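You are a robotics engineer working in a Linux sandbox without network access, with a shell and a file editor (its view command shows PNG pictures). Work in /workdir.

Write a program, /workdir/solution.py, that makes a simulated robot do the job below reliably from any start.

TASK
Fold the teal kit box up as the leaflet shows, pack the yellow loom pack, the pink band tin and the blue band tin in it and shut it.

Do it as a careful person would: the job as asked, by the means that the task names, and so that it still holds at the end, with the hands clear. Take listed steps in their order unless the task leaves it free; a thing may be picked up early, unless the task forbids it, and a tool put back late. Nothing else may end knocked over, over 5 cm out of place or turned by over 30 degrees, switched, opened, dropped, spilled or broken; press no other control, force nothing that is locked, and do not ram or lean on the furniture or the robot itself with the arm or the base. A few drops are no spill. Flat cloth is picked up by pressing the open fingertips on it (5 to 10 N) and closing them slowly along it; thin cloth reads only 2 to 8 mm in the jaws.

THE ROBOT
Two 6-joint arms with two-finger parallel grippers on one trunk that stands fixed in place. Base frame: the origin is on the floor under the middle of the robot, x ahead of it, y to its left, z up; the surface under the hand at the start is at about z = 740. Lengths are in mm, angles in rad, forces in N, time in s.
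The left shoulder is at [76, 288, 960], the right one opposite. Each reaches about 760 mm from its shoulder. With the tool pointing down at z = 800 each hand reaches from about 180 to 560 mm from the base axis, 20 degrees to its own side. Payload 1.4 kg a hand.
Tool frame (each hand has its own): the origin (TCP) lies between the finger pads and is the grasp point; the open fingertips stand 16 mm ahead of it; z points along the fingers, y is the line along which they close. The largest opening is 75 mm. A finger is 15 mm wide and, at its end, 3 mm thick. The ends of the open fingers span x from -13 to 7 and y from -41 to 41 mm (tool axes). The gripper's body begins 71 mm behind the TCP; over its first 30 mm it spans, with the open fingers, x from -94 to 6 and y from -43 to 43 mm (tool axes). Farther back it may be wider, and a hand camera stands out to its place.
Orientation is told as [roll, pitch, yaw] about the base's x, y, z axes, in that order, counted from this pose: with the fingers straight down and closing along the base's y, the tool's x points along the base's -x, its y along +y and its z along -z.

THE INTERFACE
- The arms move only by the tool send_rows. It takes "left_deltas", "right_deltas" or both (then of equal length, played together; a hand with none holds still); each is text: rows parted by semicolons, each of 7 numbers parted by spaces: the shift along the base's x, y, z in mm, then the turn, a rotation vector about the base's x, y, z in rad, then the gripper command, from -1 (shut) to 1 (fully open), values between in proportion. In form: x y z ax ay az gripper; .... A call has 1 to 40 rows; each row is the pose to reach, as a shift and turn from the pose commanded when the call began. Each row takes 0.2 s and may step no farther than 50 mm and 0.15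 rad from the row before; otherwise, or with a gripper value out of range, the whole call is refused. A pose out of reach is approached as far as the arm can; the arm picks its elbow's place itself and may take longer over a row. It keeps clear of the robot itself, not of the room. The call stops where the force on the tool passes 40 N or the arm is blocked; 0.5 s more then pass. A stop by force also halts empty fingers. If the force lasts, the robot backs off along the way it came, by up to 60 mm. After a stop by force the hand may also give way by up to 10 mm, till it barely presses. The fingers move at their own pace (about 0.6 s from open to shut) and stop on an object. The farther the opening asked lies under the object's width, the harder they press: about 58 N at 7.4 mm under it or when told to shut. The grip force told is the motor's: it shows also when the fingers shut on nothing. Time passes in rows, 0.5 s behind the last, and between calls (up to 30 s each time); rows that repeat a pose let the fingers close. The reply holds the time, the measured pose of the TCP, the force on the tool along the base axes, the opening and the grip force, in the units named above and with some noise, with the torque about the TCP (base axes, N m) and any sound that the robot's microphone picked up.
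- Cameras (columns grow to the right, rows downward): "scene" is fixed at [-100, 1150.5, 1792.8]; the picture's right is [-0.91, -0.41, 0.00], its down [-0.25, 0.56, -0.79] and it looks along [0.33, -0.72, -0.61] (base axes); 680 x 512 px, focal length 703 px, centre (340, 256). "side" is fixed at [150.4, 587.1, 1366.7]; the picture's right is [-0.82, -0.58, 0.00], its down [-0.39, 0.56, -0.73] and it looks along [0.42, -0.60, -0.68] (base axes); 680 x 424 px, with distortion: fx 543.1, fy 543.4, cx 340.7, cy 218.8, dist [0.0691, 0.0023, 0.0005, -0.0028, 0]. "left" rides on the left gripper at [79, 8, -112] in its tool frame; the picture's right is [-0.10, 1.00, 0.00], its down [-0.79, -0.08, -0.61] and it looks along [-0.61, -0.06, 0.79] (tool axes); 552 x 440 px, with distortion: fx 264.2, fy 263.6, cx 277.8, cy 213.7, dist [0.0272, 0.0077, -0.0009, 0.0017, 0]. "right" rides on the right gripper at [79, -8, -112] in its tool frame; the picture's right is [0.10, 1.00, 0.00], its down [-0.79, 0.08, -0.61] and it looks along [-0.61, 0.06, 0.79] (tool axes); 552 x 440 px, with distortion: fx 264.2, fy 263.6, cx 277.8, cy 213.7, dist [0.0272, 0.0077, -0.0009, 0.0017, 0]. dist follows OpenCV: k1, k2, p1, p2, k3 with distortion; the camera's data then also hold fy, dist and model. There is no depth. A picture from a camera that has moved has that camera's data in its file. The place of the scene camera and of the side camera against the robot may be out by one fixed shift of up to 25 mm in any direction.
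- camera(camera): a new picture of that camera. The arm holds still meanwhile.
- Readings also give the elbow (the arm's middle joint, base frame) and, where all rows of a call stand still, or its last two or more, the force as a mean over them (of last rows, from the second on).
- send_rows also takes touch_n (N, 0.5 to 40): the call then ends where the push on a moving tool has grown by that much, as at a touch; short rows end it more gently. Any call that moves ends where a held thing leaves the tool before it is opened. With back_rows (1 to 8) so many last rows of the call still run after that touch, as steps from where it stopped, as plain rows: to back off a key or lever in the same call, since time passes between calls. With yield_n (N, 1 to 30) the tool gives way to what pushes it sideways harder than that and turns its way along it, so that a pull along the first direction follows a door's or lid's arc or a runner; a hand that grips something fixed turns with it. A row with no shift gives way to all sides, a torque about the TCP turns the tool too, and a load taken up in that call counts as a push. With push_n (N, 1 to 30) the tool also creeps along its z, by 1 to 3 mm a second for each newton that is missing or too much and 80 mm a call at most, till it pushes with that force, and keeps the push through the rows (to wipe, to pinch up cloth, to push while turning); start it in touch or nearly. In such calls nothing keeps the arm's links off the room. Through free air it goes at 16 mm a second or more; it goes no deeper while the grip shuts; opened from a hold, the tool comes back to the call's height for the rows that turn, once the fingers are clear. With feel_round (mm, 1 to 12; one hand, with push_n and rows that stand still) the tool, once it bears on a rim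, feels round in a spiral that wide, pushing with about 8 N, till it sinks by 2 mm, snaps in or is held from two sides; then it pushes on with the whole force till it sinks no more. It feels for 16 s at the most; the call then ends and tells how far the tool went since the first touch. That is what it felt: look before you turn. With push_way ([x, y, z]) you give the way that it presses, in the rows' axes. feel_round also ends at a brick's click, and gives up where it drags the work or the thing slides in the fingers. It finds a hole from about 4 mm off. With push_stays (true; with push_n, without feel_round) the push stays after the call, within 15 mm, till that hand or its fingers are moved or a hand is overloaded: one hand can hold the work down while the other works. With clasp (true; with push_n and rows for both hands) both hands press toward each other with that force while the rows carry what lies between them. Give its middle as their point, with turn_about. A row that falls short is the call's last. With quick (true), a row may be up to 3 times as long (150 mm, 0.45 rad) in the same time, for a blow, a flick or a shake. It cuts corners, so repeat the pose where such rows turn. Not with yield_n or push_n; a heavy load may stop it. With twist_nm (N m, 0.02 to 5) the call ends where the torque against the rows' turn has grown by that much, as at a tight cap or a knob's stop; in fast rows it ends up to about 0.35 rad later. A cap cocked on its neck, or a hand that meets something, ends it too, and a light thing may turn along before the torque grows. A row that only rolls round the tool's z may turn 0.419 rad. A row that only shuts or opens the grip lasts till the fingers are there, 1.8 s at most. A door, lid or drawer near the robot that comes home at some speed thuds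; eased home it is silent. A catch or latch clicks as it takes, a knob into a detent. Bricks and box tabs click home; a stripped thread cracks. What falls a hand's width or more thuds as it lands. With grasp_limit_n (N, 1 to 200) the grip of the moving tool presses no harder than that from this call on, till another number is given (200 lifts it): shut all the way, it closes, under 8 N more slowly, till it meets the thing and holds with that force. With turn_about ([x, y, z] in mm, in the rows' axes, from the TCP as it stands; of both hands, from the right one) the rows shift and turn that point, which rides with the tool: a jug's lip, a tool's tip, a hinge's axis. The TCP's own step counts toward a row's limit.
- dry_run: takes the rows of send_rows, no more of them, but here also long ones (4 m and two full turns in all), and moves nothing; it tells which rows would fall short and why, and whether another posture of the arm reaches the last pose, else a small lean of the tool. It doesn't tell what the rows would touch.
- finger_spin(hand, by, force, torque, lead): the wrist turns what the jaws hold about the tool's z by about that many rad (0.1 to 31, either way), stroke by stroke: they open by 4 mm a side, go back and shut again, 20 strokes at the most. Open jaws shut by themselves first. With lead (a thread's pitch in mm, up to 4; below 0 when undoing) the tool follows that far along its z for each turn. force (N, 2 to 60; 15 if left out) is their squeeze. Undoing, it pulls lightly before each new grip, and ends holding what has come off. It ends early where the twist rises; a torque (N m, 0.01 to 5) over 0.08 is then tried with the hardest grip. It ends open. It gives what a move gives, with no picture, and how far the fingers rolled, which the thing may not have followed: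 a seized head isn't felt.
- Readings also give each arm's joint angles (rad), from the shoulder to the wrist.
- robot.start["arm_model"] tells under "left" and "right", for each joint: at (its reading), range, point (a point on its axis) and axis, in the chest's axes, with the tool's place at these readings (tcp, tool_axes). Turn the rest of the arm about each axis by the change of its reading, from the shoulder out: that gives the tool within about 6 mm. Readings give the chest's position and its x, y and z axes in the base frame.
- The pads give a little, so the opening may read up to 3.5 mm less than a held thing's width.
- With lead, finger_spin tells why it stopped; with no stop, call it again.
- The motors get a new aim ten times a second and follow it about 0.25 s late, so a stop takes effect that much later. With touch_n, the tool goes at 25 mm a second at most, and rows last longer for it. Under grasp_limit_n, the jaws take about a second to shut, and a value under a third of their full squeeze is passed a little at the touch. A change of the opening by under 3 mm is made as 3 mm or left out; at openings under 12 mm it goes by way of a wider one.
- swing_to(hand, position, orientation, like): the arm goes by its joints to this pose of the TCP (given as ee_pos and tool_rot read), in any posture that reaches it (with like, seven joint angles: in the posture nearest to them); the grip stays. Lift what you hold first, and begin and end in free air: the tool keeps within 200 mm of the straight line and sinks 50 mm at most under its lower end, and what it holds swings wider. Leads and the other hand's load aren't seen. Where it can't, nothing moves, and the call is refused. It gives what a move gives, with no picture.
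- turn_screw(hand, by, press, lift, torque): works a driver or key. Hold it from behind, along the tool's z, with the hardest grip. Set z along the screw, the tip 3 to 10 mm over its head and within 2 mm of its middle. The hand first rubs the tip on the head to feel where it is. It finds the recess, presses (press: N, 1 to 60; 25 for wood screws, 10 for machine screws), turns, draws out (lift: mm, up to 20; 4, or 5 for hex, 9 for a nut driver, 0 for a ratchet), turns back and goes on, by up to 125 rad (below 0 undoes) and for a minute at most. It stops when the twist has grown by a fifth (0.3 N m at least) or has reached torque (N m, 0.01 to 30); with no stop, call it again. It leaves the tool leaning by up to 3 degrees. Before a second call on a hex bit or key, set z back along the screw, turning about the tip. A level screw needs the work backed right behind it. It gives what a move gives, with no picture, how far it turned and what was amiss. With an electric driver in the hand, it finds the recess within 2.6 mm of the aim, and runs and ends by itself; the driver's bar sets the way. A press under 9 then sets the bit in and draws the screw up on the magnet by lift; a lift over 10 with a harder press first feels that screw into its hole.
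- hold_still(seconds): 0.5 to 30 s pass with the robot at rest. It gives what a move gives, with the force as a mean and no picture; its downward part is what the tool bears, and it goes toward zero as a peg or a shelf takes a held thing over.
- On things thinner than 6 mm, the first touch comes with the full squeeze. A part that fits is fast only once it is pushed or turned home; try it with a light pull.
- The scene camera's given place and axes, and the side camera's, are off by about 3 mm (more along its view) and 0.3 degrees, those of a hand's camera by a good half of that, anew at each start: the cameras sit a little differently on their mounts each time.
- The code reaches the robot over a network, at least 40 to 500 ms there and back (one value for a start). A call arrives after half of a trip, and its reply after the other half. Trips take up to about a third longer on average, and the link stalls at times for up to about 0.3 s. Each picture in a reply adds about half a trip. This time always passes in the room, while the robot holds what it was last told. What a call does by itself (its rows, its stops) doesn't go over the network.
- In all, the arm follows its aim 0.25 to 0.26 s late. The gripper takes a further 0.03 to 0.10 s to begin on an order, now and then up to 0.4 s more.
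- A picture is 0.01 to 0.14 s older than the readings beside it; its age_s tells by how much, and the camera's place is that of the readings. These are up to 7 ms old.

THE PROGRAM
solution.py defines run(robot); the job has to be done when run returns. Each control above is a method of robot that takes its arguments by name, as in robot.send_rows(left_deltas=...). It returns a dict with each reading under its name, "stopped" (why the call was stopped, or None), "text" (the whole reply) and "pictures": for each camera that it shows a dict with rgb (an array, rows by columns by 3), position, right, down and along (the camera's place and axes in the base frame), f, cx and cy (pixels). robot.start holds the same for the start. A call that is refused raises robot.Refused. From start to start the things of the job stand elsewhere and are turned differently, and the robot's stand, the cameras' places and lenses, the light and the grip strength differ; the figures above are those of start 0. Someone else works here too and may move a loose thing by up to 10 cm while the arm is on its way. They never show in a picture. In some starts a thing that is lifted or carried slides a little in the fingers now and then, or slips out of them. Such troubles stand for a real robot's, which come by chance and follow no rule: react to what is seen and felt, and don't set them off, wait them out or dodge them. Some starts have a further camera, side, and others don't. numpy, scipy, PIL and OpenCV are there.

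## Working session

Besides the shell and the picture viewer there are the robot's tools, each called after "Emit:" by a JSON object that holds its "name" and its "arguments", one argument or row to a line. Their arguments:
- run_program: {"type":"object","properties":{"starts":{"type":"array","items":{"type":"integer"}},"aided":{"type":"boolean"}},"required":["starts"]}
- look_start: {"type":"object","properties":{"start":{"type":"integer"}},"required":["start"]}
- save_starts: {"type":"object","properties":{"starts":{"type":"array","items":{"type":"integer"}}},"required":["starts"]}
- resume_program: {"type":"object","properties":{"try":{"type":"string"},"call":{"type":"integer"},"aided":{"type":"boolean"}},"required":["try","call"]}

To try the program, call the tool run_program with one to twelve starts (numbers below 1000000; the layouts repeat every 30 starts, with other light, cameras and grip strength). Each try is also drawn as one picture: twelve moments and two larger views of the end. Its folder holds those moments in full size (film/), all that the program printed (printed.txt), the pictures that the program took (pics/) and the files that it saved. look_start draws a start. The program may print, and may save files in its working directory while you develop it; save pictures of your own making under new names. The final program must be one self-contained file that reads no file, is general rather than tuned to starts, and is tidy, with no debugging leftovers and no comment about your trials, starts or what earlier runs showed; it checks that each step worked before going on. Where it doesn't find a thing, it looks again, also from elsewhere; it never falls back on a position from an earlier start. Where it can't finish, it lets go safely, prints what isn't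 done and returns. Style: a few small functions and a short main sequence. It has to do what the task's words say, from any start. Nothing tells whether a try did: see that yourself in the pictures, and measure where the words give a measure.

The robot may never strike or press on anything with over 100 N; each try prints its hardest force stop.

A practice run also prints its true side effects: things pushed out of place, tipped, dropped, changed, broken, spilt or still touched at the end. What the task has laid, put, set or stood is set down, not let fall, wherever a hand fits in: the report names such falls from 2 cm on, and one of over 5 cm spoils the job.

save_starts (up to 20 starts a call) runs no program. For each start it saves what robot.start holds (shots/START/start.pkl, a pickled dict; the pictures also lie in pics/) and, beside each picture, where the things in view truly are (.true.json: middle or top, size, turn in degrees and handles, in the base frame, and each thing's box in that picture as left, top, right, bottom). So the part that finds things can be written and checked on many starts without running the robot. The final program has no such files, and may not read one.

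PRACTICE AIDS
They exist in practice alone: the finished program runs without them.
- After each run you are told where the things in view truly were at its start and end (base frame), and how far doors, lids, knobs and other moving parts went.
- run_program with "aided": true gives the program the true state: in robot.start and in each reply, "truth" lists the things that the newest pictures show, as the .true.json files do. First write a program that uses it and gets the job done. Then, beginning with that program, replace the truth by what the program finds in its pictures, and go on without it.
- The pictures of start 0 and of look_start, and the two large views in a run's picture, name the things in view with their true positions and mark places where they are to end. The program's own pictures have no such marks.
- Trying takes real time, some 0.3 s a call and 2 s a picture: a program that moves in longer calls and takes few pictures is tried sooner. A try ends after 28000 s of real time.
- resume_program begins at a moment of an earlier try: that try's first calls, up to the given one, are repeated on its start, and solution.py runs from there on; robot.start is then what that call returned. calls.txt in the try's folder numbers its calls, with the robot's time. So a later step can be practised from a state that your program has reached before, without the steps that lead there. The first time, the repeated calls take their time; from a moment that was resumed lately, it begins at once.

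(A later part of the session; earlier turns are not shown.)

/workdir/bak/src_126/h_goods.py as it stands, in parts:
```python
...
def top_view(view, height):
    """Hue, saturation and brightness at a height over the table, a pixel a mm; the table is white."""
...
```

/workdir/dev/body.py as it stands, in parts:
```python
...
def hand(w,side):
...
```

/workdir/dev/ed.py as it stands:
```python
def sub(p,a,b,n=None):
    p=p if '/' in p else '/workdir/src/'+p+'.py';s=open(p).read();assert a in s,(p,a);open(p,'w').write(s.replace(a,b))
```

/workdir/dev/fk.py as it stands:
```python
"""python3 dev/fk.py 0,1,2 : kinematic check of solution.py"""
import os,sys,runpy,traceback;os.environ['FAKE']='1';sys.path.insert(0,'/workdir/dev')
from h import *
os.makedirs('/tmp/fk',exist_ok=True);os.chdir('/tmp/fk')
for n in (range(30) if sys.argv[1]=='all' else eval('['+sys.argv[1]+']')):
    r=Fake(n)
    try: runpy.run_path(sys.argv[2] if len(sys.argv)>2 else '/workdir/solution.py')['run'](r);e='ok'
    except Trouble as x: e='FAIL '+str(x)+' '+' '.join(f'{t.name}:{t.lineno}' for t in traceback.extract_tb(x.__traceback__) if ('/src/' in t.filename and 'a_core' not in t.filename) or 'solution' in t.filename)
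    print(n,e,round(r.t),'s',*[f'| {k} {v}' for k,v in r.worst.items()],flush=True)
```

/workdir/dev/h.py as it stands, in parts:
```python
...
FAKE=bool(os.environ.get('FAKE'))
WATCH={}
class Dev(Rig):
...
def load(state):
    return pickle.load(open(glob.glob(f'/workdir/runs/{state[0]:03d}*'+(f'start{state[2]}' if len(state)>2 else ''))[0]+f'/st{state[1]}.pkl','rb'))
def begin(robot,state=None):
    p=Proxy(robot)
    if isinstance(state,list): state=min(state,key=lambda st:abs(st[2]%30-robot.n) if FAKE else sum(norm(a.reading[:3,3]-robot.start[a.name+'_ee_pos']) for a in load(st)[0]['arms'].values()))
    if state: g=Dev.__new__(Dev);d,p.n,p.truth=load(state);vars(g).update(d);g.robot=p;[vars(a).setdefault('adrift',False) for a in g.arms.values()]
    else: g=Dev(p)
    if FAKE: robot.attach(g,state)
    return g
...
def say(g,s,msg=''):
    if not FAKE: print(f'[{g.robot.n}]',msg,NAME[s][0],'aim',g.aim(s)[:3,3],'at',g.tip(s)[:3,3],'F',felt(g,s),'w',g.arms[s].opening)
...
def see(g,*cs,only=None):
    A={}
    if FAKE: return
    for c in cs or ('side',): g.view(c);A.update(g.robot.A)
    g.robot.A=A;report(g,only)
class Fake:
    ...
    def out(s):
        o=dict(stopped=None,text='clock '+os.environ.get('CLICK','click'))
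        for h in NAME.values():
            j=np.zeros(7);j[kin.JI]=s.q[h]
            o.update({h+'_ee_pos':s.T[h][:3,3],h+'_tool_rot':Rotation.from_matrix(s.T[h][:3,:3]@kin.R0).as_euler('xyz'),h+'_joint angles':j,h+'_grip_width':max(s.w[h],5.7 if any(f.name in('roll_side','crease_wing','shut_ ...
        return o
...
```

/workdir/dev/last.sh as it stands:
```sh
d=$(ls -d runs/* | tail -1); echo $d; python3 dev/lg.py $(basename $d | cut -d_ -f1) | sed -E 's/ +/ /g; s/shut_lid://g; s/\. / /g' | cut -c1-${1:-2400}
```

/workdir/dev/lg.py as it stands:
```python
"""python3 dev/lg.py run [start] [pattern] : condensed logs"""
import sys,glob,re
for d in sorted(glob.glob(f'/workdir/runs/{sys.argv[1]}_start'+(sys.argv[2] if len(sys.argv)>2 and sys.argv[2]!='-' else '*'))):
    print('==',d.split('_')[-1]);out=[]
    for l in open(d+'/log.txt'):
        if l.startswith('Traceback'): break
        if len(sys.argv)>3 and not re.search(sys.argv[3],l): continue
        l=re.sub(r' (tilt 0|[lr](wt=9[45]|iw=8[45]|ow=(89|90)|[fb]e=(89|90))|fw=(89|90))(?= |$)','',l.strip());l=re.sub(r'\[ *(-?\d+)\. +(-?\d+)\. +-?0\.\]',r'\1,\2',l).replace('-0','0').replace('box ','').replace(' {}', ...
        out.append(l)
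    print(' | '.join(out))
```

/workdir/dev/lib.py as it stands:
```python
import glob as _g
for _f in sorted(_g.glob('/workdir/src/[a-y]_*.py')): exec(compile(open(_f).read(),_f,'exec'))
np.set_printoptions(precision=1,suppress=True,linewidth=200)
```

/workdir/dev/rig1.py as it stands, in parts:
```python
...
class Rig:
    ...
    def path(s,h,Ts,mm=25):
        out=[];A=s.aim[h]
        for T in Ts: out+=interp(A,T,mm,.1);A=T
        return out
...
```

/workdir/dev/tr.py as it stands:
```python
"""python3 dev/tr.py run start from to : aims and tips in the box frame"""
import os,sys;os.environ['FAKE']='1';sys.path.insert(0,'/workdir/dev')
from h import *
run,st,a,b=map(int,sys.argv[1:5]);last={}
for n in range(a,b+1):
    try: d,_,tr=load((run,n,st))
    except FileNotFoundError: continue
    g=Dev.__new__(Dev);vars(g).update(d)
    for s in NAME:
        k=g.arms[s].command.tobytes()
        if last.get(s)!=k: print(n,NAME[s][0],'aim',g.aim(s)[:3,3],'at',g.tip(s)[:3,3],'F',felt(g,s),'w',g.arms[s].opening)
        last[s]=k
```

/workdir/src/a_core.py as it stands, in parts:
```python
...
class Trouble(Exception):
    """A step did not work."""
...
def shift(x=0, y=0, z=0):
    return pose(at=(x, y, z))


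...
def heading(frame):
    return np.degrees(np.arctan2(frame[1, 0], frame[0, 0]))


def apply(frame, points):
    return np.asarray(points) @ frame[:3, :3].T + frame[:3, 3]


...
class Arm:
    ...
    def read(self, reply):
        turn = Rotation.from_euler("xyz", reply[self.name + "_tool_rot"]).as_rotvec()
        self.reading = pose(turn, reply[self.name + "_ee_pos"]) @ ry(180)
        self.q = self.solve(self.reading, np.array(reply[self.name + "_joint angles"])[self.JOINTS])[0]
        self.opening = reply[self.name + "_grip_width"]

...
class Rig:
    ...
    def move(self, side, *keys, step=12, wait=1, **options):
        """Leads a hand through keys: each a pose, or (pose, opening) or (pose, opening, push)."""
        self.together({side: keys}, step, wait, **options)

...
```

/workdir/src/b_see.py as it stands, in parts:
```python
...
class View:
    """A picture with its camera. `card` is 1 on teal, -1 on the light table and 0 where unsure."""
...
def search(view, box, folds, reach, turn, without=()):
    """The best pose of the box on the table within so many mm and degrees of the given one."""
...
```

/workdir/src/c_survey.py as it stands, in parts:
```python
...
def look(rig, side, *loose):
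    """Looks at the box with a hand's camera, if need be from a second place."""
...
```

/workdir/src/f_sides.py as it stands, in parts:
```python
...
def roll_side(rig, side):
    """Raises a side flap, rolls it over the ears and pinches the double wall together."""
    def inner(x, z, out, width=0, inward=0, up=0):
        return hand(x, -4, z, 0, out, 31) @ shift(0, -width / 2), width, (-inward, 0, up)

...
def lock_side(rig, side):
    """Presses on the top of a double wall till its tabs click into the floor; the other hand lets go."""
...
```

```bash
cd /workdir && cat > dev/roll_stats.py <<'E'
import os,sys,re;os.environ['FAKE']='1';sys.path.insert(0,'/workdir/dev')
from h import *
for d in sorted(sum([glob.glob(f'/workdir/runs/{r}_start*') for r in sys.argv[1:]],[])):
    run,st=map(int,re.findall(r'\d+',d.split('/')[-1]));txt=open(d+'/log.txt').read()
    for m in re.finditer(r'\[(\d+)\] > roll_side (-?1)\n(.*?)\[(\d+)\]',txt,re.S):
        n,s,mid,e=int(m[1]),int(m[2]),m[3],int(m[4]);out=[]
        for k in range(n+10,e,2):
            try: D,_,tr=load((run,k,st))
            except FileNotFoundError: continue
            g=Dev.__new__(Dev);vars(g).update(D);t=g.tip(s)[:3,3]
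            out.append(f'{t[0]:.0f},{t[1]:.0f},{t[2]:.0f} w{g.arms[s].opening:.1f}')
        h=g.tip(-s)[:3,3]
        print(run,st,'LR'[s>0],g.box[:2,3].round(),round(heading(g.box)+90),'|'.join(out[1:-1]),'hold',h.round(),'click' if 'click' in mid else '-')
E
python3 dev/roll_stats.py 127 113 | sed -E 's/ +/ /g'
```

```text
113 31 R [404. 93.] 8 76,-3,24 w24.4|83,-3,22 w5.8|84,-1,23 w9.9 hold [ 47. -54. 37.] click
113 31 L [393. 86.] -1 74,-2,23 w23.8|83,-3,23 w6.1|84,-4,22 w11.0 hold [ 53. -55. 34.] click
113 32 R [382. 84.] 4 71,-5,23 w24.4|83,-4,23 w5.9|83,-5,24 w11.1 hold [ 47. -56. 37.] click
113 32 L [390. 86.] 0 73,-3,24 w24.3|83,-4,23 w5.9|84,-4,22 w10.9 hold [ 52. -55. 34.] click
113 33 R [383. 82.] 7 71,-5,24 w23.7|83,-4,24 w5.9|83,-5,25 w10.7 hold [ 47. -57. 35.] click
113 33 L [391. 88.] 0 73,-3,25 w23.9|83,-3,24 w5.9|83,-3,23 w10.5 hold [ 54. -57. 36.] click
113 37 R [383. 105.] 5 75,-4,22 w24.2|83,-5,22 w5.8|84,-4,24 w10.8 hold [ 51. -55. 35.] click
113 37 L [394. 91.] 0 74,-3,23 w24.2|83,-4,23 w6.0|85,-4,22 w11.3 hold [ 56. -57. 36.] click
113 38 R [383. 86.] 5 74,-4,23 w24.2|83,-4,22 w5.9|84,-3,24 w10.9 hold [ 49. -55. 35.] click
113 38 L [394. 86.] 0 73,-2,22 w24.6|83,-2,23 w5.9|84,-3,23 w10.9 hold [ 52. -58. 34.] click
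113 39 R [378. 96.] 6 74,-4,23 w23.5|83,-5,23 w6.0|84,-3,25 w10.8 hold [ 48. -54. 35.] click
113 39 L [392. 89.] 0 74,-5,22 w24.5|83,-5,22 w5.8|84,-5,22 w11.3 hold [ 56. -53. 35.] click
113 40 R [380. 124.] 8 77,-1,25 w23.7|89,-9,16 w0.0|89,-9,16 w0.0|86,-27,123 w18.3|190,-26,110 w18.3|248,-105,171 w18.3 hold [ 42. -56. 34.] -
113 42 R [380. 96.] 5 74,-3,22 w24.3|83,-4,23 w5.8|83,-3,24 w10.9 hold [ 49. -54. 35.] click
113 42 L [393. 89.] 0 73,-3,24 w24.3|83,-3,24 w6.1|85,-4,23 w10.9 hold [ 55. -57. 34.] click
127 34 R [393. 138.] 7 73,-5,24 w24.1|83,-5,23 w5.9|84,-3,24 w11.2 hold [ 48. -59. 40.] click
127 34 L [392. 89.] 0 74,-2,24 w23.8|83,-2,23 w5.9|85,-3,23 w10.9 hold [ 50. -56. 33.] click
127 43 R [383. 112.] 4 73,-4,23 w23.7|83,-6,22 w5.8|84,-5,24 w11.2 hold [ 48. -56. 35.] click
127 43 L [389. 89.] 0 73,-4,23 w24.3|83,-4,23 w5.8|83,-5,22 w11.2 hold [ 51. -52. 34.] click
127 45 R [389. 80.] 7 75,-4,22 w23.8|83,-4,21 w5.8|84,-3,23 w11.0 hold [ 53. -60. 35.] -
127 45 L [390. 90.] 0 75,-3,23 w24.1|83,-3,23 w5.8|85,-4,23 w11.3 hold [ 52. -51. 33.] click
127 46 R [385. 82.] 6 74,-5,23 w24.1|83,-5,22 w5.6|83,-3,26 w10.4 hold [ 51. -53. 37.] click
127 46 L [393. 91.] 0 75,-3,22 w24.4|83,-4,23 w5.9|85,-4,23 w11.2 hold [ 52. -56. 35.] click
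127 47 R [385. 82.] 5 71,-4,24 w24.3|83,-4,24 w5.7|84,-4,24 w11.7 hold [ 46. -58. 41.] click
127 47 L [396. 93.] 0 73,-4,24 w24.3|83,-4,23 w5.7|84,-4,23 w11.1 hold [ 53. -58. 35.] click
127 48 R [382. 85.] 4 72,-3,24 w23.9|83,-4,24 w5.7|83,-4,26 w10.6 hold [ 49. -55. 36.] click
127 48 L [392. 89.] -1 74,-3,23 w24.3|83,-3,23 w5.7|83,-3,23 w10.6 hold [ 50. -56. 35.] click
127 49 R [386. 80.] 8 74,-4,23 w24.1|81,-3,24 w6.3|81,-2,24 w5.6|80,-25,123 w23.8|186,-24,110 w23.8|246,-110,171 w23.8 hold [ 53. -55. 36.] -
127 49 R [384. 78.] 7 82,-10,16 w24.4|83,-6,20 w5.6|83,-5,24 w10.6 hold [ 52. -48. 36.] click
127 49 L [390. 91.] 0 75,-2,24 w24.4|83,-2,24 w5.9|85,-3,24 w10.9 hold [ 53. -56. 33.] click
127 54 R [389. 156.] 9 76,-7,20 w23.8|83,-8,19 w5.4|82,-3,27 w9.5 hold [ 49. -59. 36.] -
127 55 R [385. 85.] 4 72,-3,24 w24.7|83,-4,24 w6.0|84,-4,24 w11.2 hold [ 49. -56. 35.] click
127 55 L [392. 90.] 0 74,-3,23 w24.3|83,-2,23 w5.8|85,-2,23 w11.1 hold [ 49. -54. 35.] click
```

```bash
cd /workdir && cat > /tmp/p47.py <<'E'
import os,sys;os.environ['FAKE']='';sys.path.insert(0,'/workdir/dev')
from h import *
for f in sorted(glob.glob('/workdir/runs/127_start47/v39*.pkl')+glob.glob('/workdir/runs/127_start47/v40*.pkl')):
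    P,box,folds,truth,pics,world=pickle.load(open(f,'rb'));v=View(list(pics.values())[0]);v.pose=P
    t=[t for t in truth if t['name']=='yellow loom pack']
    if not t: continue
    c=apply(world,t[0]['centre']);hsv=top_view(v,27);i,j=np.int32(c[:2]-CORNER);p=hsv[i-10:i+10,j-10:j+10].reshape(-1,3)
    print(f[-8:],np.percentile(p,[10,50,90],axis=0).T.round(2).tolist())
E
python3 /tmp/p47.py; ls dev
```

```text
v392.pkl [[0.0, 0.0, 0.0], [0.0, 0.0, 0.0], [0.0, 0.0, 0.0]]
v397.pkl [[40.79, 46.71, 47.34], [0.16, 0.45, 0.54], [1.04, 1.23, 1.29]]
__pycache__
avg.npy
body.py
boxm.py
bx.py
cal.py
cal_fit.pkl
calfit.py
calmod.py
calobs.pkl
cl.sh
close_drv.py
e_walls_old.txt
ed.py
fake.py
fk.py
flat.py
fliptest.py
full.py
h.py
half.npy
kin.py
last.sh
lg.py
lib.py
maps.py
outline.py
pm.py
reach.py
refine.py
rig0.py
rig1.py
roll_stats.py
show.py
steps.py
steps_old.py
tr.py
util.pyTraceback (most recent call last):
  File "/tmp/p47.py", line 7, in <module>
    c=apply(world,t[0]['centre']);hsv=top_view(v,27);i,j=np.int32(c[:2]-CORNER);p=hsv[i-10:i+10,j-10:j+10].reshape(-1,3)
  File "/workdir/src/a_core.py", line 66, in apply
    return np.asarray(points) @ frame[:3, :3].T + frame[:3, 3]
                                ~~~~~^^^^^^^^
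TypeError: 'NoneType' object is not subscriptable
```

```bash
cd /workdir && python3 dev/lg.py 127 - 'rbe: |roll_side 1|click|Trying' | sed -E 's/ +/ /g; s/ (lbe|lfe|llw|fw)=-?[0-9]+//g' | cut -c1-330; python3 dev/lg.py 127 45 | sed -E 's/ +/ /g' | grep -o 'roll_side 1.\{300\}'; python3 dev/lg.py 127 49 | sed -E 's/ +/ /g' | grep -o 'roll_side 1.\{900\}' | head -1;  python3 dev/tr.py 127 49 250 275 | sed -E 's/ +/ /g'
cat > solution.py <<'E'
import sys;sys.path.insert(0,'/workdir/dev')
from h import *
WATCH.update(roll_side='scene side')
lib.DEBUG=not FAKE
@main
def run(robot):
    g=begin(robot,(127,238,54));roll_side(g,RIGHT)
E
ls runs/127_start54/pics | head -5
```

```text
== start34
[257] > roll_side 1 | ! 273 heard: click | ! 338 heard: click | Trying to shut the lid: the lid stands at 45 degrees | Trying to shut the lid: the lid stands at 47 degrees
== start43
[247] > roll_side 1 | ! 263 heard: click | ! 328 heard: click
== start45
[242] > roll_side 1 | ! 265 heard: click | ! 323 heard: click
== start46
[275] > roll_side 1 | ! 291 heard: click | ! 356 heard: click
== start47
[244] > roll_side 1 | ! 260 heard: click | ! 325 heard: click | yell 0.6 yell 0.89 yell 0.6 yell 0.88 yell 0.6 yell 0.89 yell 0.6 yell 0.89 Trying to pack the yellow loom pack: the yellow loom pack is not seen clearly | yell 0.6 yell 0.89 yell 0.6 yell 0.88 yell 0.6 yell 0.89 yell 0.6 yell 0.89 Trying to pack the yellow loom pac
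== start48
[262] > roll_side 1 | ! 278 heard: click | ! 343 heard: click
== start49
[288] > roll_side 1 | Trying to fold and lock the right side: stopped in row 7 (left hand): the force on the tool passed its limit at 40 N (the readings are from after the stop); the commanded pose is now the measured one | [323] > roll_side 1 | ! 339 heard: click | ! 405 heard: click
== start51
Trying to stand the back wall up: the back stands at 78 degrees | Trying to fold and lock the right side: the left hand cannot reach far enough | Trying to fold and lock the right side: the left hand cannot reach far enough | Trying to fold and lock the right side: the left hand cannot reach far enough | Trying to fold and lock 
== start54
[238] > roll_side 1 | Trying to fold and lock the right side: the tabs of a side wall did not click | Trying to fold and lock the right side: the front wall is not between the fingers | Trying to fold and lock the right side: the front wall is not between the fingers | Trying to fold and lock the right side: the is not seen clea
== start55
[264] > roll_side 1 | ! 280 heard: click | ! 345 heard: click
roll_side 1 | [261] [-2. -6. 1.] 0 tilt 1 lfe=34 riw=100 rwt=79 | [261] > lock_side 1 | ! 265 heard: click | [270] -2,-6 0 bw=88 lbe=-16 lfe=34 llw=41 rwt=88 | [270] #6 | agreeing 239 [277] -1,-3 0 lbe=-16 lfe=34 llw=41 rwt=88 | agreeing 288 [288] 2,-1 0 bw=88 llw=41 riw=91 rwt=88 | agreeing 249 {lbe: 143} [30
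roll_side 1 | ! 302 stopped in row 7 (left hand): the force on the tool passed its limit at 40 N (the readings are from after the stop); the commanded pose is now the measured one | Trying to fold and lock the right side: stopped in row 7 (left hand): the force on the tool passed its limit at 40 N (the readings are from after the stop); the commanded pose is now the measured one | at make_side:49 roll_side:62 | agreeing 134 {row: 89} [314] 1,-1 0 bw=85 lbe=-17 lfe=35 llw=40 | agreeing 131 [323] 1,0 0 bw=85 lbe=-17 lfe=35 llw=40 rwt=78 | [323] > roll_side 1 | ! 339 heard: click | [342] [2. 7. 2.] 1 tilt 2 fw=88 lfe=35 llw=40 | [342] > lock_side 1 | [351] 2,7 0 bw=88 fw=87 lbe=-15 lfe=35 llw=40 | [351] #6 | agreeing 247 [358] -2,-2 0 lbe=-15 lfe=35 llw=40 | agreeing 290 [370] 3,-2 0 bw=88 llw=40 | agreeing 254 {lbe: 143} [383] 0,0 0 bw=88 l=-3 llw=64 | [389] > roll_side -1 | ! 405 heard: click | [408
250 l aim [ 80.3 -29. 165. ] at [ 81.4 -30.5 164. ] F [ 0. -0. 0.1] w 0.0
250 r aim [248.6 -98.1 170. ] at [248.7 -99.1 170. ] F [-0.1 0.1 -0.4] w 64.4
252 l aim [190. -25. 110.] at [188.9 -27.4 108.9] F [ 0.4 -0. 0.7] w 36.0
254 r aim [56. 9. 16.5] at [55.9 8.1 18.3] F [-0.1 0.9 -1.2] w 43.2
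256 r aim [56. 9. 4.5] at [54.9 2.2 -0.2] F [ 0.5 0.8 -14.3] w 43.2
258 l aim [ 55.2 -93.6 9.9] at [ 56.5 -94.9 8.8] F [ 0.8 -0.7 0.9] w 36.0
260 l aim [ 53.2 -33.1 35. ] at [ 49.3 -32.3 39.5] F [-0.5 2.9 -2.6] w 36.3
262 l aim [ 52. -51. 36.] at [ 49.4 -46.7 37.9] F [ 1.1 -0.7 0.1] w 1.3
264 l aim [ 52. -51. 36.] at [ 53.5 -45.1 35.1] F [ 0.3 -0.7 -13.8] w 1.3
266 r aim [56. -7.7 68.1] at [56.1 -8.4 66.7] F [-0.2 0.1 0.2] w 43.2
268 r aim [ 69.3 -49.2 165. ] at [ 67.7 -49.5 165.6] F [ 0. 0.1 -0.1] w 0.0
271 r aim [104. 105. 14.] at [102.9 104.6 14.5] F [ 0.9 -0.9 0.4] w 0.0
273 r aim [103. 20. 10.] at [104.2 22. 9.5] F [ 1. -1.7 1.4] w 0.0
275 r aim [52. 26. 9.] at [54.6 23.9 7.1] F [-1.1 1.1 -0.9] w 0.0
000_left.json
000_left.png
000_right.json
000_right.png
000_scene.json
```

Emit:
{"name": "resume_program", "arguments": {
  "try": "127_start54",
  "call": 238,
  "aided": true
}}

```text
start 54: the program ran to its end; ended at 328 s after 36 calls; force stops 0; side effects: kit box front is still touched; kit box right roll is still touched; picture: runs/128_start54/film.png
truly, at the start (base frame, mm): teal kit box middle [396.0, 155.0, 741.0], turned -73.0 degrees; yellow loom pack middle [390.0, -260.0, 758.0], turned -168.0 degrees; teal kit box inside top [400.0, 157.0, 742.0], turned -73.0 degrees; pink band tin middle [358.0, -114.0, 757.0], turned -168.0 degrees; blue band tin middle [374.0, -187.0, 757.0], turned -168.0 degrees; party goods board middle [374.0, -187.0, 744.0], turned -168.0 degrees; teal kit box front wall middle [323.0, 134.0, 741.0], turned to 0.0 degrees (shut 90.0, open 0.0); teal kit box left front ear middle [294.0, 235.0, 741.0], turned to -0.0 degrees (shut 90.0, open 0.0); teal kit box left outer wall middle [364.0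, 262.0, 741.0], turned to -0.0 degrees (shut 90.0, open 0.0); teal kit box back wall middle [469.0, 177.0, 741.0], turned to -0.0 degrees (shut 90.0, open 0.0); teal kit box left wall top middle [356.0, 288.0, 741.0], turned to -0.0 degrees (shut 90.0, open 0.0); teal kit box right front ear middle [355.0, 33.0, 741.0], turned to -0.0 degrees (shut 90.0, open 0.0); teal kit box left back ear middle [437.0, 278.0, 741.0], turned to 0.0 degrees (shut 90.0, open 0.0); teal kit box right outer wall middle [428.0, 49.0, 741.0], turned to -0.0 degrees (shut 90.0, open 0.0); teal kit box left inner wall middle [348.0, 313.0, 741.0], turned to -0.0 degrees (shut 90.0, open 0.0); teal kit box right wall top middle [436.0, 23.0, 741.0], turned to -0.0 degrees (shut 90.0, open 0.0)
truly, at the end (base frame, mm): teal kit box middle [386.0, 163.0, 744.0], turned -80.0 degrees; teal kit box inside top [390.0, 164.0, 745.0], turned -80.0 degrees; pink band tin middle [358.0, -114.0, 757.0], turned -168.0 degrees; blue band tin middle [374.0, -187.0, 757.0], turned -168.0 degrees; teal kit box right inner wall middle [398.0, 90.0, 800.0], turned to 65.1 degrees (shut 90.0, open 0.0); teal kit box right wall top middle [403.0, 65.0, 797.0], turned to 39.8 degrees (shut 90.0, open 0.0); teal kit box right outer wall middle [402.0, 71.0, 771.0], turned to 71.5 degrees (shut 90.0, open 0.0); teal kit box right front ear middle [370.0, 76.0, 771.0], turned to 89.4 degrees (shut 90.0, open 0.0); teal kit box left front ear middle [330.0, 257.0, 764.0], turned to 34.6 degrees (shut 90.0, open 0.0); teal kit box front wall middle [335.0, 155.0, 768.0], turned to 87.9 degrees (shut 90.0, open 0.0); teal kit box right back ear middle [432.0, 86.0, 773.0], turned to 87.6 degrees (shut 90.0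, open 0.0); teal kit box right lid wing middle [465.0, 83.0, 848.0], turned to -1.1 degrees (shut 90.0, open 0.0); teal kit box left outer wall middle [367.0, 272.0, 741.0], turned to 2.0 degrees (shut 90.0, open 0.0); teal kit box left wall top middle [363.0, 299.0, 741.0], turned to 0.9 degrees (shut 90.0, open 0.0); teal kit box back wall middle [439.0, 173.0, 769.0], turned to 82.5 degrees (shut 90.0, open 0.0); teal kit box lid middle [448.0, 177.0, 843.0], turned to -0.0 degrees (shut 90.0, open 0.0)
truly, parts that move: teal kit box front wall turns from 90 (shut) to 0 (open) degrees: 0 at the start, 0 to 88.8 on the way, 87.9 at the end; teal kit box left front ear turns from 90 (shut) to 0 (open) degrees: -0 at the start, -0.1 to 84.5 on the way, 34.6 at the end; teal kit box left outer wall turns from 90 (shut) to 0 (open) degrees: -0 at the start, -0 to 3.5 on the way, 2 at the end; teal kit box back wall turns from 90 (shut) to 0 (open) degrees: -0 at the start, -0 to 156.2 on the way, 82.5 at the end; teal kit box left wall top turns from 90 (shut) to 0 (open) degrees: -0 at the start, -0 to 0.9 on the way, 0.9 at the end; teal kit box right front ear turns from 90 (shut) to 0 (open) degrees: -0 at the start, -0 to 172 on the way, 89.4 at the end; teal kit box left back ear turns from 90 (shut) to 0 (open) degrees: 0 at the start, -36.3 to 0 on the way, -16.8 at the end; teal kit box right outer wall turns from 90 (shut) to 0 (open) degrees: -0 at the start, -0 to 90.6 on the way, 71.5 at the end
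finished
```

```bash
cd /workdir && sh dev/last.sh 4000;  python3 dev/tr.py 127 49 288 304 | sed -E 's/ +/ /g'; cat dev/bx.py | head -20
```

```text
runs/128_start54
== start54
[240] roll_side:52 r aim [205 -4 12.] at [204.1 -5.2 12.3] F [ 0.8 0.6 0.5] w 0.0 | [242] 1,-1 -1 bw=80 fw=88 lbe=-17 lfe=34 llw=39 | [244] roll_side:53 l aim [ 49.3 -62.7 45.3] at [ 49.3 -57.5 46.6] F [0.3 0.5 0.6] w 1.4 | [246] [0 -5 11.] -1 tilt 5 bw=80 fw=86 lbe=-17 lfe=34 llw=39 | [248] roll_side:54 r aim [178 -4 12.] at [179.9 -3.7 11.4] F [0.5 0 0.1] w 0.0 | [250] [0 -5 11.] -1 tilt 5 bw=80 fw=86 lbe=-17 lfe=34 rfe=92 | [252] roll_side:55 l aim [ 46 -62.7 36 ] at [ 47.7 -61.1 35.8] F [ 0.9 0.1 -15.9] w 1.4 | [254] 0,-6 -1 bw=81 lbe=-17 lfe=34 rfe=92 riw=5 row=7 rwt=6 | [256] roll_side:57 r aim [95.2 -4 81.4] at [91.1 -5.8 83.6] F [0.2 0.3 0.1] w 0.0 | [258] 0,-6 -1 bw=81 lfe=34 rfe=92 riw=5 row=85 rwt=7 | [260] roll_side:59 r aim [75.9 -4 22.3] at [76.1 -7.1 19.9] F [ 0.2 0 -1.1] w 23.8 | [262] -1,-6 -1 bw=82 lfe=34 rfe=92 riw=90 row=88 rwt=65 | [264] roll_side:62 r aim [84 -4 22.] at [86.3 -6.9 19.5] F [ 0 0.4 -1.6] w 5.4 | [264] roll_side:62 l aim [ 46 -62.7 36 ] at [ 45.4 -59.8 35.8] F [ 1 0.5 -13 ] w 1.4 | [266] 2,-5 -1 bw=82 fw=88 lfe=34 riw=116 rwt=64 | [268] roll_side:69 r aim [84 -4 22.] at [80.4 -1.5 28.3] F [ 1.8 1.3 -4 ] w 8.8 | [270] [-3 -1 5.] 0 tilt 3 bw=82 fw=88 lfe=34 low=4 riw=107 row=91 rwt=74 | [272] roll_side:70 r aim [84 -4 68.9] at [85.6 -4.9 66.5] F [0 0.1 0.7] w 25.8 | [274] [-3 -1 3.] 0 tilt 2 bw=82 fw=88 lfe=35 rbe=88 riw=65 row=72 rwt=40
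288 l aim [ 50.3 -61.3 36. ] at [ 52. -55. 35.3] F [ 0.3 -0.8 -13.5] w 1.3
288 r aim [ 70. -15. 75.] at [ 68.6 -15.7 74.7] F [0.3 0. 0.7] w 0.0
290 r aim [205. -4. 12.] at [203.7 -5.1 11.3] F [ 1.4 -1.4 1. ] w 0.0
292 l aim [ 53.6 -61.3 44.9] at [ 53.3 -58.6 46.4] F [ 0.4 -0.7 0.3] w 1.3
294 r aim [178. -4. 12.] at [177.5 -4.7 11. ] F [ 1.2 -1.1 1.4] w 0.0
296 l aim [ 50.3 -61.3 36. ] at [ 53. -57.2 35.2] F [ -1.1 -0.2 -15.4] w 1.3
298 r aim [95.2 -4. 81.4] at [92.6 -5.4 82.5] F [-0.3 -0.4 0.2] w 0.0
300 r aim [75.9 -4. 22.3] at [74. -4.5 23.1] F [ 0. 0.5 -1.9] w 24.1
302 l aim [ 50.5 -56.2 38. ] at [ 50.5 -56.2 38. ] F [0.4 0.2 1.1] w 1.3
302 r aim [80.6 -3. 24.4] at [80.6 -3. 24.4] F [-0.3 -0.1 0.3] w 6.3
304 l aim [ 50.5 -56.2 37. ] at [ 52.9 -55.2 35.9] F [ -0.6 -0.1 -14.5] w 1.3
"""python3 dev/bx.py run start from to : the estimated and true box pose whenever it changes"""
import os,sys;os.environ['FAKE']='1';sys.path.insert(0,'/workdir/dev')
from h import *
run,st,a,b=map(int,sys.argv[1:5]);last=None
for n in range(a,b+1):
    try: d,_,tr=load((run,n,st))
    except FileNotFoundError: continue
    B=d['box'];t=tr['teal kit box'];k=(*B[:2,3].round(1),round(heading(B)+90,1),*t['centre'][:2],t['yaw']+90)
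    if k!=last: print(n,'est',*k[:3],'true',*k[3:])
    last=k
```

```bash
cd /workdir && python3 dev/tr.py 127 54 256 275 | sed -E 's/ +/ /g'; python3 dev/tr.py 127 45 260 268 | sed -E 's/ +/ /g'
cat > solution.py <<'E'
import sys;sys.path.insert(0,'/workdir/dev')
from h import *
lib.DEBUG=not FAKE
@main
def run(robot):
    g=begin(robot,(127,254,54));side=RIGHT
    def outer(x, z, out, width, up=0):
        return hand(x, -4, z, 0, out, 31) @ shift(0, width / 2), width, (0, 0, up)
    for keys in ([outer(84,22,-16,0,-9)],[outer(84,22,-16,0,-14)],[outer(84,22,-22,0,-14)],[outer(84,22,0,0,-10)],[outer(84,22,-20,0,-14)]):
        g.move(side,*keys,step=6,wait=2);say(g,side);say(g,-side);see(g,'scene','side')
        if 'click' in g.heard: break
E
```

```text
256 l aim [ 48.3 -62.7 36. ] at [ 49.4 -58.6 36.1] F [ -0.3 -0.3 -14.9] w 1.4
256 r aim [84. -4. 68.9] at [85.3 -5.1 66.9] F [ 0.1 -0. 0.5] w 26.2
259 r aim [83. 0. 60.] at [82.2 -0. 61.6] F [ 0.1 0.3 -0.4] w 0.0
261 r aim [83. 0. 53.] at [82.1 -3.4 51.4] F [ 0.4 0.4 -13.8] w 0.0
263 l aim [190. -25. 110.] at [192.2 -25.9 108.9] F [-0.2 0.1 0.1] w 19.7
265 l aim [62. 90. 44.] at [62.4 89.1 44.3] F [-0.3 0.4 -0.2] w 1.0
267 l aim [62. 58. 44.] at [60.7 48.8 43.8] F [-0. -2.1 -0.3] w 0.0
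269 r aim [83. 0. 53.] at [79.4 -4.4 50.2] F [ 0.5 0.3 -15.6] w 0.0
271 l aim [175. 100. 60.] at [175.1 100.1 59.1] F [ 0.2 -0.5 0.6] w 0.0
273 r aim [ 88.5 -9.5 120.5] at [ 88.6 -10.4 120.6] F [-0.1 0.4 -0.1] w 0.0
275 r aim [190. -25. 110.] at [190.7 -25.2 108.7] F [ 0. -0.1 0.5] w 0.0
260 l aim [ 50.7 -62.6 36. ] at [ 53.2 -59.9 35. ] F [ -0.9 -0.1 -14.9] w 1.4
260 r aim [84. -4. 68.9] at [85.5 -4.3 68.2] F [-0.2 -0. 0. ] w 26.4
263 r aim [83. -0. 60.] at [82.4 -0.5 59.6] F [-0.1 0.3 -0.1] w 0.0
265 r aim [83. -0. 53.] at [83.3 -4.3 50.1] F [ 0.2 0.3 -14. ] w 0.0
267 r aim [ 88.5 -9.5 120.5] at [ 87.7 -8.8 118.4] F [ 0.2 -0.7 1.3] w 0.0
```

Emit:
{"name": "resume_program", "arguments": {
  "try": "127_start54",
  "call": 254,
  "aided": true
}}

```text
start 54: the program ran to its end; ended at 332 s after 20 calls; force stops 0; side effects: kit box front is still touched; kit box right side is still touched; kit box right inner is still touched; picture: runs/129_start54/film.png
truly, at the start (base frame, mm): teal kit box middle [396.0, 155.0, 741.0], turned -73.0 degrees; yellow loom pack middle [390.0, -260.0, 758.0], turned -168.0 degrees; teal kit box inside top [400.0, 157.0, 742.0], turned -73.0 degrees; pink band tin middle [358.0, -114.0, 757.0], turned -168.0 degrees; blue band tin middle [374.0, -187.0, 757.0], turned -168.0 degrees; party goods board middle [374.0, -187.0, 744.0], turned -168.0 degrees; teal kit box front wall middle [323.0, 134.0, 741.0], turned to 0.0 degrees (shut 90.0, open 0.0); teal kit box left front ear middle [294.0, 235.0, 741.0], turned to -0.0 degrees (shut 90.0, open 0.0); teal kit box left outer wall middle [364.0, 262.0, 741.0], turned to -0.0 degrees (shut 90.0, open 0.0); teal kit box back wall middle [469.0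, 177.0, 741.0], turned to -0.0 degrees (shut 90.0, open 0.0); teal kit box left wall top middle [356.0, 288.0, 741.0], turned to -0.0 degrees (shut 90.0, open 0.0); teal kit box right front ear middle [355.0, 33.0, 741.0], turned to -0.0 degrees (shut 90.0, open 0.0); teal kit box left back ear middle [437.0, 278.0, 741.0], turned to 0.0 degrees (shut 90.0, open 0.0); teal kit box right outer wall middle [428.0, 49.0, 741.0], turned to -0.0 degrees (shut 90.0, open 0.0); teal kit box left inner wall middle [348.0, 313.0, 741.0], turned to -0.0 degrees (shut 90.0, open 0.0); teal kit box right wall top middle [436.0, 23.0, 741.0], turned to -0.0 degrees (shut 90.0, open 0.0)
truly, at the end (base frame, mm): teal kit box middle [384.0, 164.0, 741.0], turned -80.0 degrees; teal kit box inside top [388.0, 165.0, 742.0], turned -80.0 degrees; teal kit box right inner wall middle [398.0, 84.0, 767.0], turned to 101.0 degrees (shut 90.0, open 0.0); teal kit box right outer wall middle [399.0, 80.0, 766.0], turned to 90.6 degrees (shut 90.0, open 0.0); teal kit box right front ear middle [369.0, 77.0, 765.0], turned to 89.9 degrees (shut 90.0, open 0.0); teal kit box right wall top middle [398.0, 83.0, 791.0], turned to 79.5 degrees (shut 90.0, open 0.0); teal kit box right back ear middle [430.0, 87.0, 767.0], turned to 90.0 degrees (shut 90.0, open 0.0); teal kit box left front ear middle [329.0, 258.0, 765.0], turned to 34.5 degrees (shut 90.0, open 0.0); teal kit box front wall middle [334.0, 156.0, 766.0], turned to 88.7 degrees (shut 90.0, open 0.0); teal kit box left outer wall middle [366.0, 274.0, 741.0], turned to 1.0 degrees (shut 90.0, open 0.0); teal kit box right lid wing middle [464.0, 81.0, 842.0], turned to -1.1 degrees (shut 90.0, open 0.0); teal kit box back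 wall middle [438.0, 173.0, 766.0], turned to 82.8 degrees (shut 90.0, open 0.0); teal kit box left wall top middle [361.0, 301.0, 742.0], turned to 0.7 degrees (shut 90.0, open 0.0); teal kit box left lid wing middle [421.0, 264.0, 843.0], turned to 38.9 degrees (shut 90.0, open 0.0); teal kit box left back ear middle [425.0, 277.0, 764.0], turned to -14.3 degrees (shut 90.0, open 0.0); teal kit box left inner wall middle [357.0, 327.0, 743.0], turned to 0.5 degrees (shut 90.0, open 0.0)
truly, parts that move: teal kit box front wall turns from 90 (shut) to 0 (open) degrees: 0 at the start, 0 to 88.8 on the way, 88.7 at the end; teal kit box left front ear turns from 90 (shut) to 0 (open) degrees: -0 at the start, -0 to 34.5 on the way, 34.5 at the end; teal kit box left outer wall turns from 90 (shut) to 0 (open) degrees: -0 at the start, -0 to 3.1 on the way, 1 at the end; teal kit box back wall turns from 90 (shut) to 0 (open) degrees: -0 at the start, -0 to 82.8 on the way, 82.8 at the end; teal kit box left wall top turns from 90 (shut) to 0 (open) degrees: -0 at the start, -0 to 0.7 on the way, 0.7 at the end; teal kit box right front ear turns from 90 (shut) to 0 (open) degrees: -0 at the start, -0 to 91.7 on the way, 89.9 at the end; teal kit box left back ear turns from 90 (shut) to 0 (open) degrees: 0 at the start, -17.2 to 0 on the way, -14.3 at the end; teal kit box right outer wall turns from 90 (shut) to 0 (open) degrees: -0 at the start, -0.7 to 90.6 on the way, 90.6 at the end
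finished
```

```bash
cd /workdir && sh dev/last.sh 4000
```

```text
runs/129_start54
== start54
[256] r aim [84 -4 22.] at [81.8 -3.8 25.9] F [ 1.1 1.4 -7.9] w 9.9 | [256] l aim [ 48.3 -62.7 36 ] at [ 50.5 -58.2 37.2] F [ -1.8 0.1 -17.5] w 1.4 | [258] [-3 -3 4.] 0 tilt 3 bw=82 lbe=-14 lfe=34 llw=39 low=3 riw=106 row=91 rwt=74 | [260] r aim [84 -4 22.] at [81.5 -4.7 23.2] F [ 0.9 1.3 -12.3] w 10.2 | [260] l aim [ 48.3 -62.7 36 ] at [ 50.9 -57.7 36.8] F [ -1.8 0.1 -17.1] w 1.4 | [262] [-3 -3 3.] 0 tilt 2 bw=82 lbe=-14 lfe=34 llw=39 riw=105 row=91 rwt=76 | [264] r aim [84 -4 22.] at [82.2 -4.6 21.9] F [ 1.1 1.1 -11.3] w 13.6 | [264] l aim [ 48.3 -62.7 36 ] at [ 51.3 -57.4 36.5] F [ -1.8 0.1 -17 ] w 1.4 | [266] [-4 -2 3.] 0 tilt 2 bw=83 lbe=-14 lfe=34 llw=39 riw=98 row=91 rwt=82 | [268] r aim [84 -4 22.] at [82 -3.6 19.2] F [ 0.6 0.5 -8.4] w 5.4 | [268] l aim [ 48.3 -62.7 36 ] at [ 50.8 -57.9 35.3] F [ 0.6 0.3 -14.4] w 1.4 | [270] [-4 -3 1.] 0 tilt 1 bw=83 lbe=-14 lfe=34 llw=39 riw=124 rwt=56 | [272] r aim [84 -4 22.] at [82.7 -5.5 16.6] F [ 1.6 0.3 -9.9] w 13.3 | [272] l aim [ 48.3 -62.7 36 ] at [ 51 -57.2 35.5] F [ 0.7 0.4 -14.5] w 1.4 | [274] -4,-3 0 bw=83 lbe=-14 lfe=34 llw=39 riw=101 row=91 rwt=80
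```

```bash
cd /workdir && cat dev/ed.py && python3 - <<'E'
import sys;sys.path.insert(0,'/workdir/dev')
from ed import sub
sub('f_sides','''    rig.move(side, outer(84, 22, -16, 0, -5), step=6, wait=2)
    rig.move(side, outer(84, 22, -16, 0), inner(76, 22, -12, 26), inner(71, 26, 0, 26), inner(71, 70, 5, 26), step=15, wait=0)
''','''    rig.move(side, outer(84, 22, -16, 0, -5), step=6, wait=2)
    if "click" in rig.heard:
        rig.move(side, outer(84, 22, -16, 0), inner(76, 22, -12, 26), step=15, wait=0)
    else:
        # The hand keeps pushing while it opens, or the grip would draw the tabs out again.
        rig.move(side, outer(84, 22, -16, 0, -14), outer(84, 22, -24, 0, -14), step=6, wait=2)
        rig.move(side, inner(80, 22, -24, 28, 0, -4), inner(76, 22, -18, 28), step=6, wait=0)
    rig.move(side, inner(71, 26, 0, 26), inner(71, 70, 5, 26), step=15, wait=0)
    if "click" not in rig.heard:
        rig.folds.update({("top", side): 80, ("inner", side): 95})
        look(rig, side, ("outer", side))
        if rig.folds["outer", side] < 80:
            raise Trouble("a side wall sprang open")
''')
sub('d_hands','''    rig.move(side, (grip, None, (0, 0, -15)))
    rig.holder = side''','''    rig.move(side, (grip, None, (0, 0, -15)))
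    rig.move(side, shift(0, (rig.tip(side) - grip)[1, 3]) @ grip, wait=0)
    rig.holder = side''')
E
cat > solution.py <<'E'
import sys;sys.path.insert(0,'/workdir/dev')
from h import *
WATCH.update(roll_side='scene',lock_side='scene')
lib.DEBUG=not FAKE
@main
def run(robot):
    g=begin(robot,(127,238,54));roll_side(g,RIGHT);lock_side(g,RIGHT);see(g,'scene','side')
E
CLICK=no HIT=1 python3 dev/fk.py 24
```

```text
def sub(p,a,b,n=None):
    p=p if '/' in p else '/workdir/src/'+p+'.py';s=open(p).read();assert a in s,(p,a);open(p,'w').write(s.replace(a,b))
24 FAIL a side wall sprang open run:7 roll_side:81 30 s | roll_side:59r r/riw/base2:-7 | roll_side:62l r/riw/base2:-8 r/riw/base:-8 | roll_side:69r r/riw/base:-3 | roll_side:74r wrist68 | roll_side:75r r/riw/base2:2 | roll_side:76r r/riw/base2:-3
```

Emit:
{"name": "resume_program", "arguments": {
  "try": "127_start54",
  "call": 238,
  "aided": true
}}

```text
start 54: the program ran to its end; ended at 333 s after 36 calls; force stops 0; side effects: kit box front is still touched; picture: runs/130_start54/film.png
truly, at the start (base frame, mm): teal kit box middle [396.0, 155.0, 741.0], turned -73.0 degrees; yellow loom pack middle [390.0, -260.0, 758.0], turned -168.0 degrees; teal kit box inside top [400.0, 157.0, 742.0], turned -73.0 degrees; pink band tin middle [358.0, -114.0, 757.0], turned -168.0 degrees; blue band tin middle [374.0, -187.0, 757.0], turned -168.0 degrees; party goods board middle [374.0, -187.0, 744.0], turned -168.0 degrees; teal kit box front wall middle [323.0, 134.0, 741.0], turned to 0.0 degrees (shut 90.0, open 0.0); teal kit box left front ear middle [294.0, 235.0, 741.0], turned to -0.0 degrees (shut 90.0, open 0.0); teal kit box left outer wall middle [364.0, 262.0,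 741.0], turned to -0.0 degrees (shut 90.0, open 0.0); teal kit box back wall middle [469.0, 177.0, 741.0], turned to -0.0 degrees (shut 90.0, open 0.0); teal kit box left wall top middle [356.0, 288.0, 741.0], turned to -0.0 degrees (shut 90.0, open 0.0); teal kit box right front ear middle [355.0, 33.0, 741.0], turned to -0.0 degrees (shut 90.0, open 0.0); teal kit box left back ear middle [437.0, 278.0, 741.0], turned to 0.0 degrees (shut 90.0, open 0.0); teal kit box right outer wall middle [428.0, 49.0, 741.0], turned to -0.0 degrees (shut 90.0, open 0.0); teal kit box left inner wall middle [348.0, 313.0, 741.0], turned to -0.0 degrees (shut 90.0, open 0.0); teal kit box right wall top middle [436.0, 23.0, 741.0], turned to -0.0 degrees (shut 90.0, open 0.0)
truly, at the end (base frame, mm): teal kit box middle [385.0, 163.0, 741.0], turned -81.0 degrees; teal kit box inside top [389.0, 163.0, 742.0], turned -81.0 degrees; pink band tin middle [358.0, -114.0, 757.0], turned -168.0 degrees; blue band tin middle [374.0, -187.0, 757.0], turned -168.0 degrees; teal kit box left front ear middle [329.0, 257.0, 765.0], turned to 34.5 degrees (shut 90.0, open 0.0); teal kit box front wall middle [333.0, 154.0, 766.0], turned to 87.9 degrees (shut 90.0, open 0.0); teal kit box left outer wall middle [366.0, 272.0, 741.0], turned to 0.8 degrees (shut 90.0, open 0.0); teal kit box left wall top middle [362.0, 299.0, 742.0], turned to 0.8 degrees (shut 90.0, open 0.0); teal kit box left lid wing middle [421.0, 262.0, 843.0], turned to 38.9 degrees (shut 90.0, open 0.0); teal kit box left back ear middle [426.0, 276.0, 764.0], turned to -13.5 degrees (shut 90.0, open 0.0); teal kit box back wall middle [438.0, 172.0, 766.0], turned to 82.7 degrees (shut 90.0, open 0.0); teal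 kit box left inner wall middle [358.0, 326.0, 743.0], turned to 0.6 degrees (shut 90.0, open 0.0); teal kit box right inner wall middle [400.0, 71.0, 793.0], turned to 66.3 degrees (shut 90.0, open 0.0); teal kit box lid middle [447.0, 173.0, 840.0], turned to 0.0 degrees (shut 90.0, open 0.0); teal kit box right lid wing middle [464.0, 79.0, 842.0], turned to -1.1 degrees (shut 90.0, open 0.0); teal kit box right front ear middle [369.0, 75.0, 765.0], turned to 89.4 degrees (shut 90.0, open 0.0)
truly, parts that move: teal kit box front wall turns from 90 (shut) to 0 (open) degrees: 0 at the start, 0 to 88.6 on the way, 87.9 at the end; teal kit box left front ear turns from 90 (shut) to 0 (open) degrees: -0 at the start, -0 to 34.5 on the way, 34.5 at the end; teal kit box left outer wall turns from 90 (shut) to 0 (open) degrees: -0 at the start, -0 to 3.1 on the way, 0.8 at the end; teal kit box back wall turns from 90 (shut) to 0 (open) degrees: -0 at the start, -0 to 82.7 on the way, 82.7 at the end; teal kit box left wall top turns from 90 (shut) to 0 (open) degrees: -0 at the start, -0 to 0.8 on the way, 0.8 at the end; teal kit box right front ear turns from 90 (shut) to 0 (open) degrees: -0 at the start, -0 to 91.7 on the way, 89.4 at the end; teal kit box left back ear turns from 90 (shut) to 0 (open) degrees: 0 at the start, -17.1 to 0 on the way, -13.5 at the end; teal kit box right outer wall turns from 90 (shut) to 0 (open) degrees: -0 at the start, -0 to 90.6 on the way, 51.9 at the end
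Trouble a side wall sprang open run:7 roll_side:81
```

```bash
cd /workdir && sh dev/last.sh 5000 | sed -E 's/ (lbe|lfe|llw)=-?[0-9]+//g; s/roll_side://g' | tail -c 2200
```

```text
runs/130_start54
== start54
[240] 52 r aim [205 -4 12.] at [204.5 -5.8 11.7] F [0.1 0.4 0.2] w 0.0 | [241] 1,-1 -1 bw=80 fw=88 | [243] 53 l aim [ 49.3 -62.7 45.3] at [ 49.4 -57.6 46.6] F [0.2 0.5 0.1] w 1.4 | [244] [0 -5 11.] -1 tilt 5 bw=80 fw=86 | [246] 54 r aim [178 -4 12.] at [180.5 -4.1 11.2] F [0.6 0.2 0.2] w 0.0 | [247] [0 -5 11.] -1 tilt 5 bw=80 fw=86 rfe=92 | [249] 55 l aim [ 46 -62.7 36 ] at [ 47.4 -61.1 35.8] F [ 0.5 0.2 -15.5] w 1.4 | [250] 0,-6 -1 bw=81 rfe=92 riw=5 row=7 rwt=5 | [252] 57 r aim [95.2 -4 81.4] at [91 -5.6 83.5] F [0.2 0.2 0.3] w 0.0 | [253] 0,-6 -1 bw=81 rfe=92 riw=5 row=85 rwt=6 | [255] 59 r aim [75.9 -4 22.3] at [76 -6.4 20 ] F [ 0.5 0.3 0.9] w 23.8 | [256] -1,-6 0 bw=82 rfe=92 riw=91 row=88 rwt=65 | [258] 62 r aim [84 -4 22.] at [86.7 -6.8 19.3] F [0.2 0.1 -1.6] w 5.4 | [258] 62 l aim [ 46 -62.7 36 ] at [ 45.4 -59.5 35.9] F [ 0.9 0.4 -13.3] w 1.4 | [259] 3,-6 -1 bw=82 fw=88 riw=119 rwt=60 | [261] 69 r aim [84 -4 22.] at [81.8 -2.5 27 ] F [ 1.7 0.9 -3.9] w 9.2 | [262] [-3 -2 5.] 0 tilt 3 bw=82 fw=88 low=3 riw=109 row=91 rwt=71 | [264] 74 r aim [84 -4 22.] at [82.3 -3.5 23.5] F [ 1.7 0.6 -11.4] w 13.9 | [265] [-4 -1 4.] 0 tilt 3 bw=83 fw=88 low=3 riw=99 row=91 rwt=81 | [267] 75 r aim [89.3 -4 26.3] at [89.8 -6.8 21.8] F [ 1.2 0.9 1.5] w 27.9 | [268] -4,-2 -1 bw=83 fw=88 riw=107 rwt=70 | [270] 76 r aim [84 -4 68.9] at [87.6 -7.3 66.9] F [ 0.7 0.3 0 ] w 24.8 | [271] -4,-2 -1 fw=88 rbe=87 riw=66 row=52 rwt=44 | agreeing 142 {row: 53} [274] 0,-2 -2 bw=83 fw=88 riw=66
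```

```bash
cd /workdir && cat > dev/bw_stats.py <<'E'
import glob,re,sys
for d in sorted(sum([glob.glob(f'/workdir/runs/{r}_start*') for r in sys.argv[1:]],[])):
    try: t=open(d+'/log.txt').read()
    except: continue
    m=re.search(r'#4\n(.*?)#5\n(.*?)> roll_side 1\n(.*?)> lock_side 1\n(.*?)(#6|Trying)',t,re.S)
    if not m: continue
    f=lambda k,s:re.findall(k+r'=(-?\d+)',s)
    print(d[14:],'est',re.findall(r"'bw': (\d+)",m[1]),'true',f('bw',m[1]),'then',f('bw',m[2]),'fw',f('fw',m[2]),'lbe',f('lbe',m[1])[-1:],'roll','click' if 'click' in m[3] else f('rwt',m[3]),'lock','click' if 'click' in m[4] else '')
E
python3 dev/bw_stats.py 10? 11? 127 | tr -d "'"
```

```text
109_start50 est [95] true [96] then [95] fw [89] lbe [-33] roll click lock 
109_start57 est [95] true [96] then [94] fw [89] lbe [-30] roll click lock 
109_start60 est [96] true [97] then [95] fw [89] lbe [-31] roll click lock 
109_start65 est [96] true [97] then [95] fw [88] lbe [-31] roll click lock 
109_start66 est [95] true [96] then [94] fw [89] lbe [-30] roll click lock 
109_start71 est [97] true [95] then [92] fw [88] lbe [-34] roll click lock 
109_start74 est [96] true [97] then [94] fw [89] lbe [-31] roll click lock 
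109_start89 est [94] true [95] then [94] fw [88] lbe [-30] roll click lock 
113_start31 est [95] true [96] then [96, 91] fw [90, 92] lbe [-34] roll click lock 
113_start32 est [93] true [93] then [92, 81] fw [89, 89] lbe [-25] roll click lock 
113_start33 est [93] true [94] then [92, 80] fw [88, 88] lbe [-27] roll click lock 
113_start37 est [94] true [95] then [93, 81] fw [88, 88] lbe [-32] roll click lock 
113_start38 est [95] true [96] then [94, 81] fw [88, 88] lbe [-31] roll click lock 
113_start39 est [96] true [96] then [94, 82] fw [88, 88] lbe [-33] roll click lock 
113_start42 est [95] true [96] then [94, 82] fw [88, 88] lbe [-32] roll click lock 
127_start34 est [92] true [92] then [89, 82] fw [86, 86] lbe [-21] roll click lock 
127_start43 est [89] true [88] then [88, 79] fw [89, 89] lbe [-16] roll click lock 
127_start45 est [91] true [91] then [88, 76] fw [88, 88] lbe [-18] roll [79] lock click
127_start46 est [91] true [91] then [89, 76] fw [88, 88] lbe [-18] roll click lock 
127_start47 est [94] true [94] then [91, 78] fw [88, 88] lbe [-23] roll click lock 
127_start48 est [91] true [91] then [90, 78] fw [89, 89] lbe [-20] roll click lock 
127_start49 est [92] true [92] then [89, 82] fw [88, 88] lbe [-17] roll click lock 
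127_start54 est [88] true [88] then [86, 80] fw [88, 88] lbe [-17] roll [40] lock 
127_start55 est [91] true [92] then [90, 79] fw [88, 88] lbe [-19] roll click lock 
```

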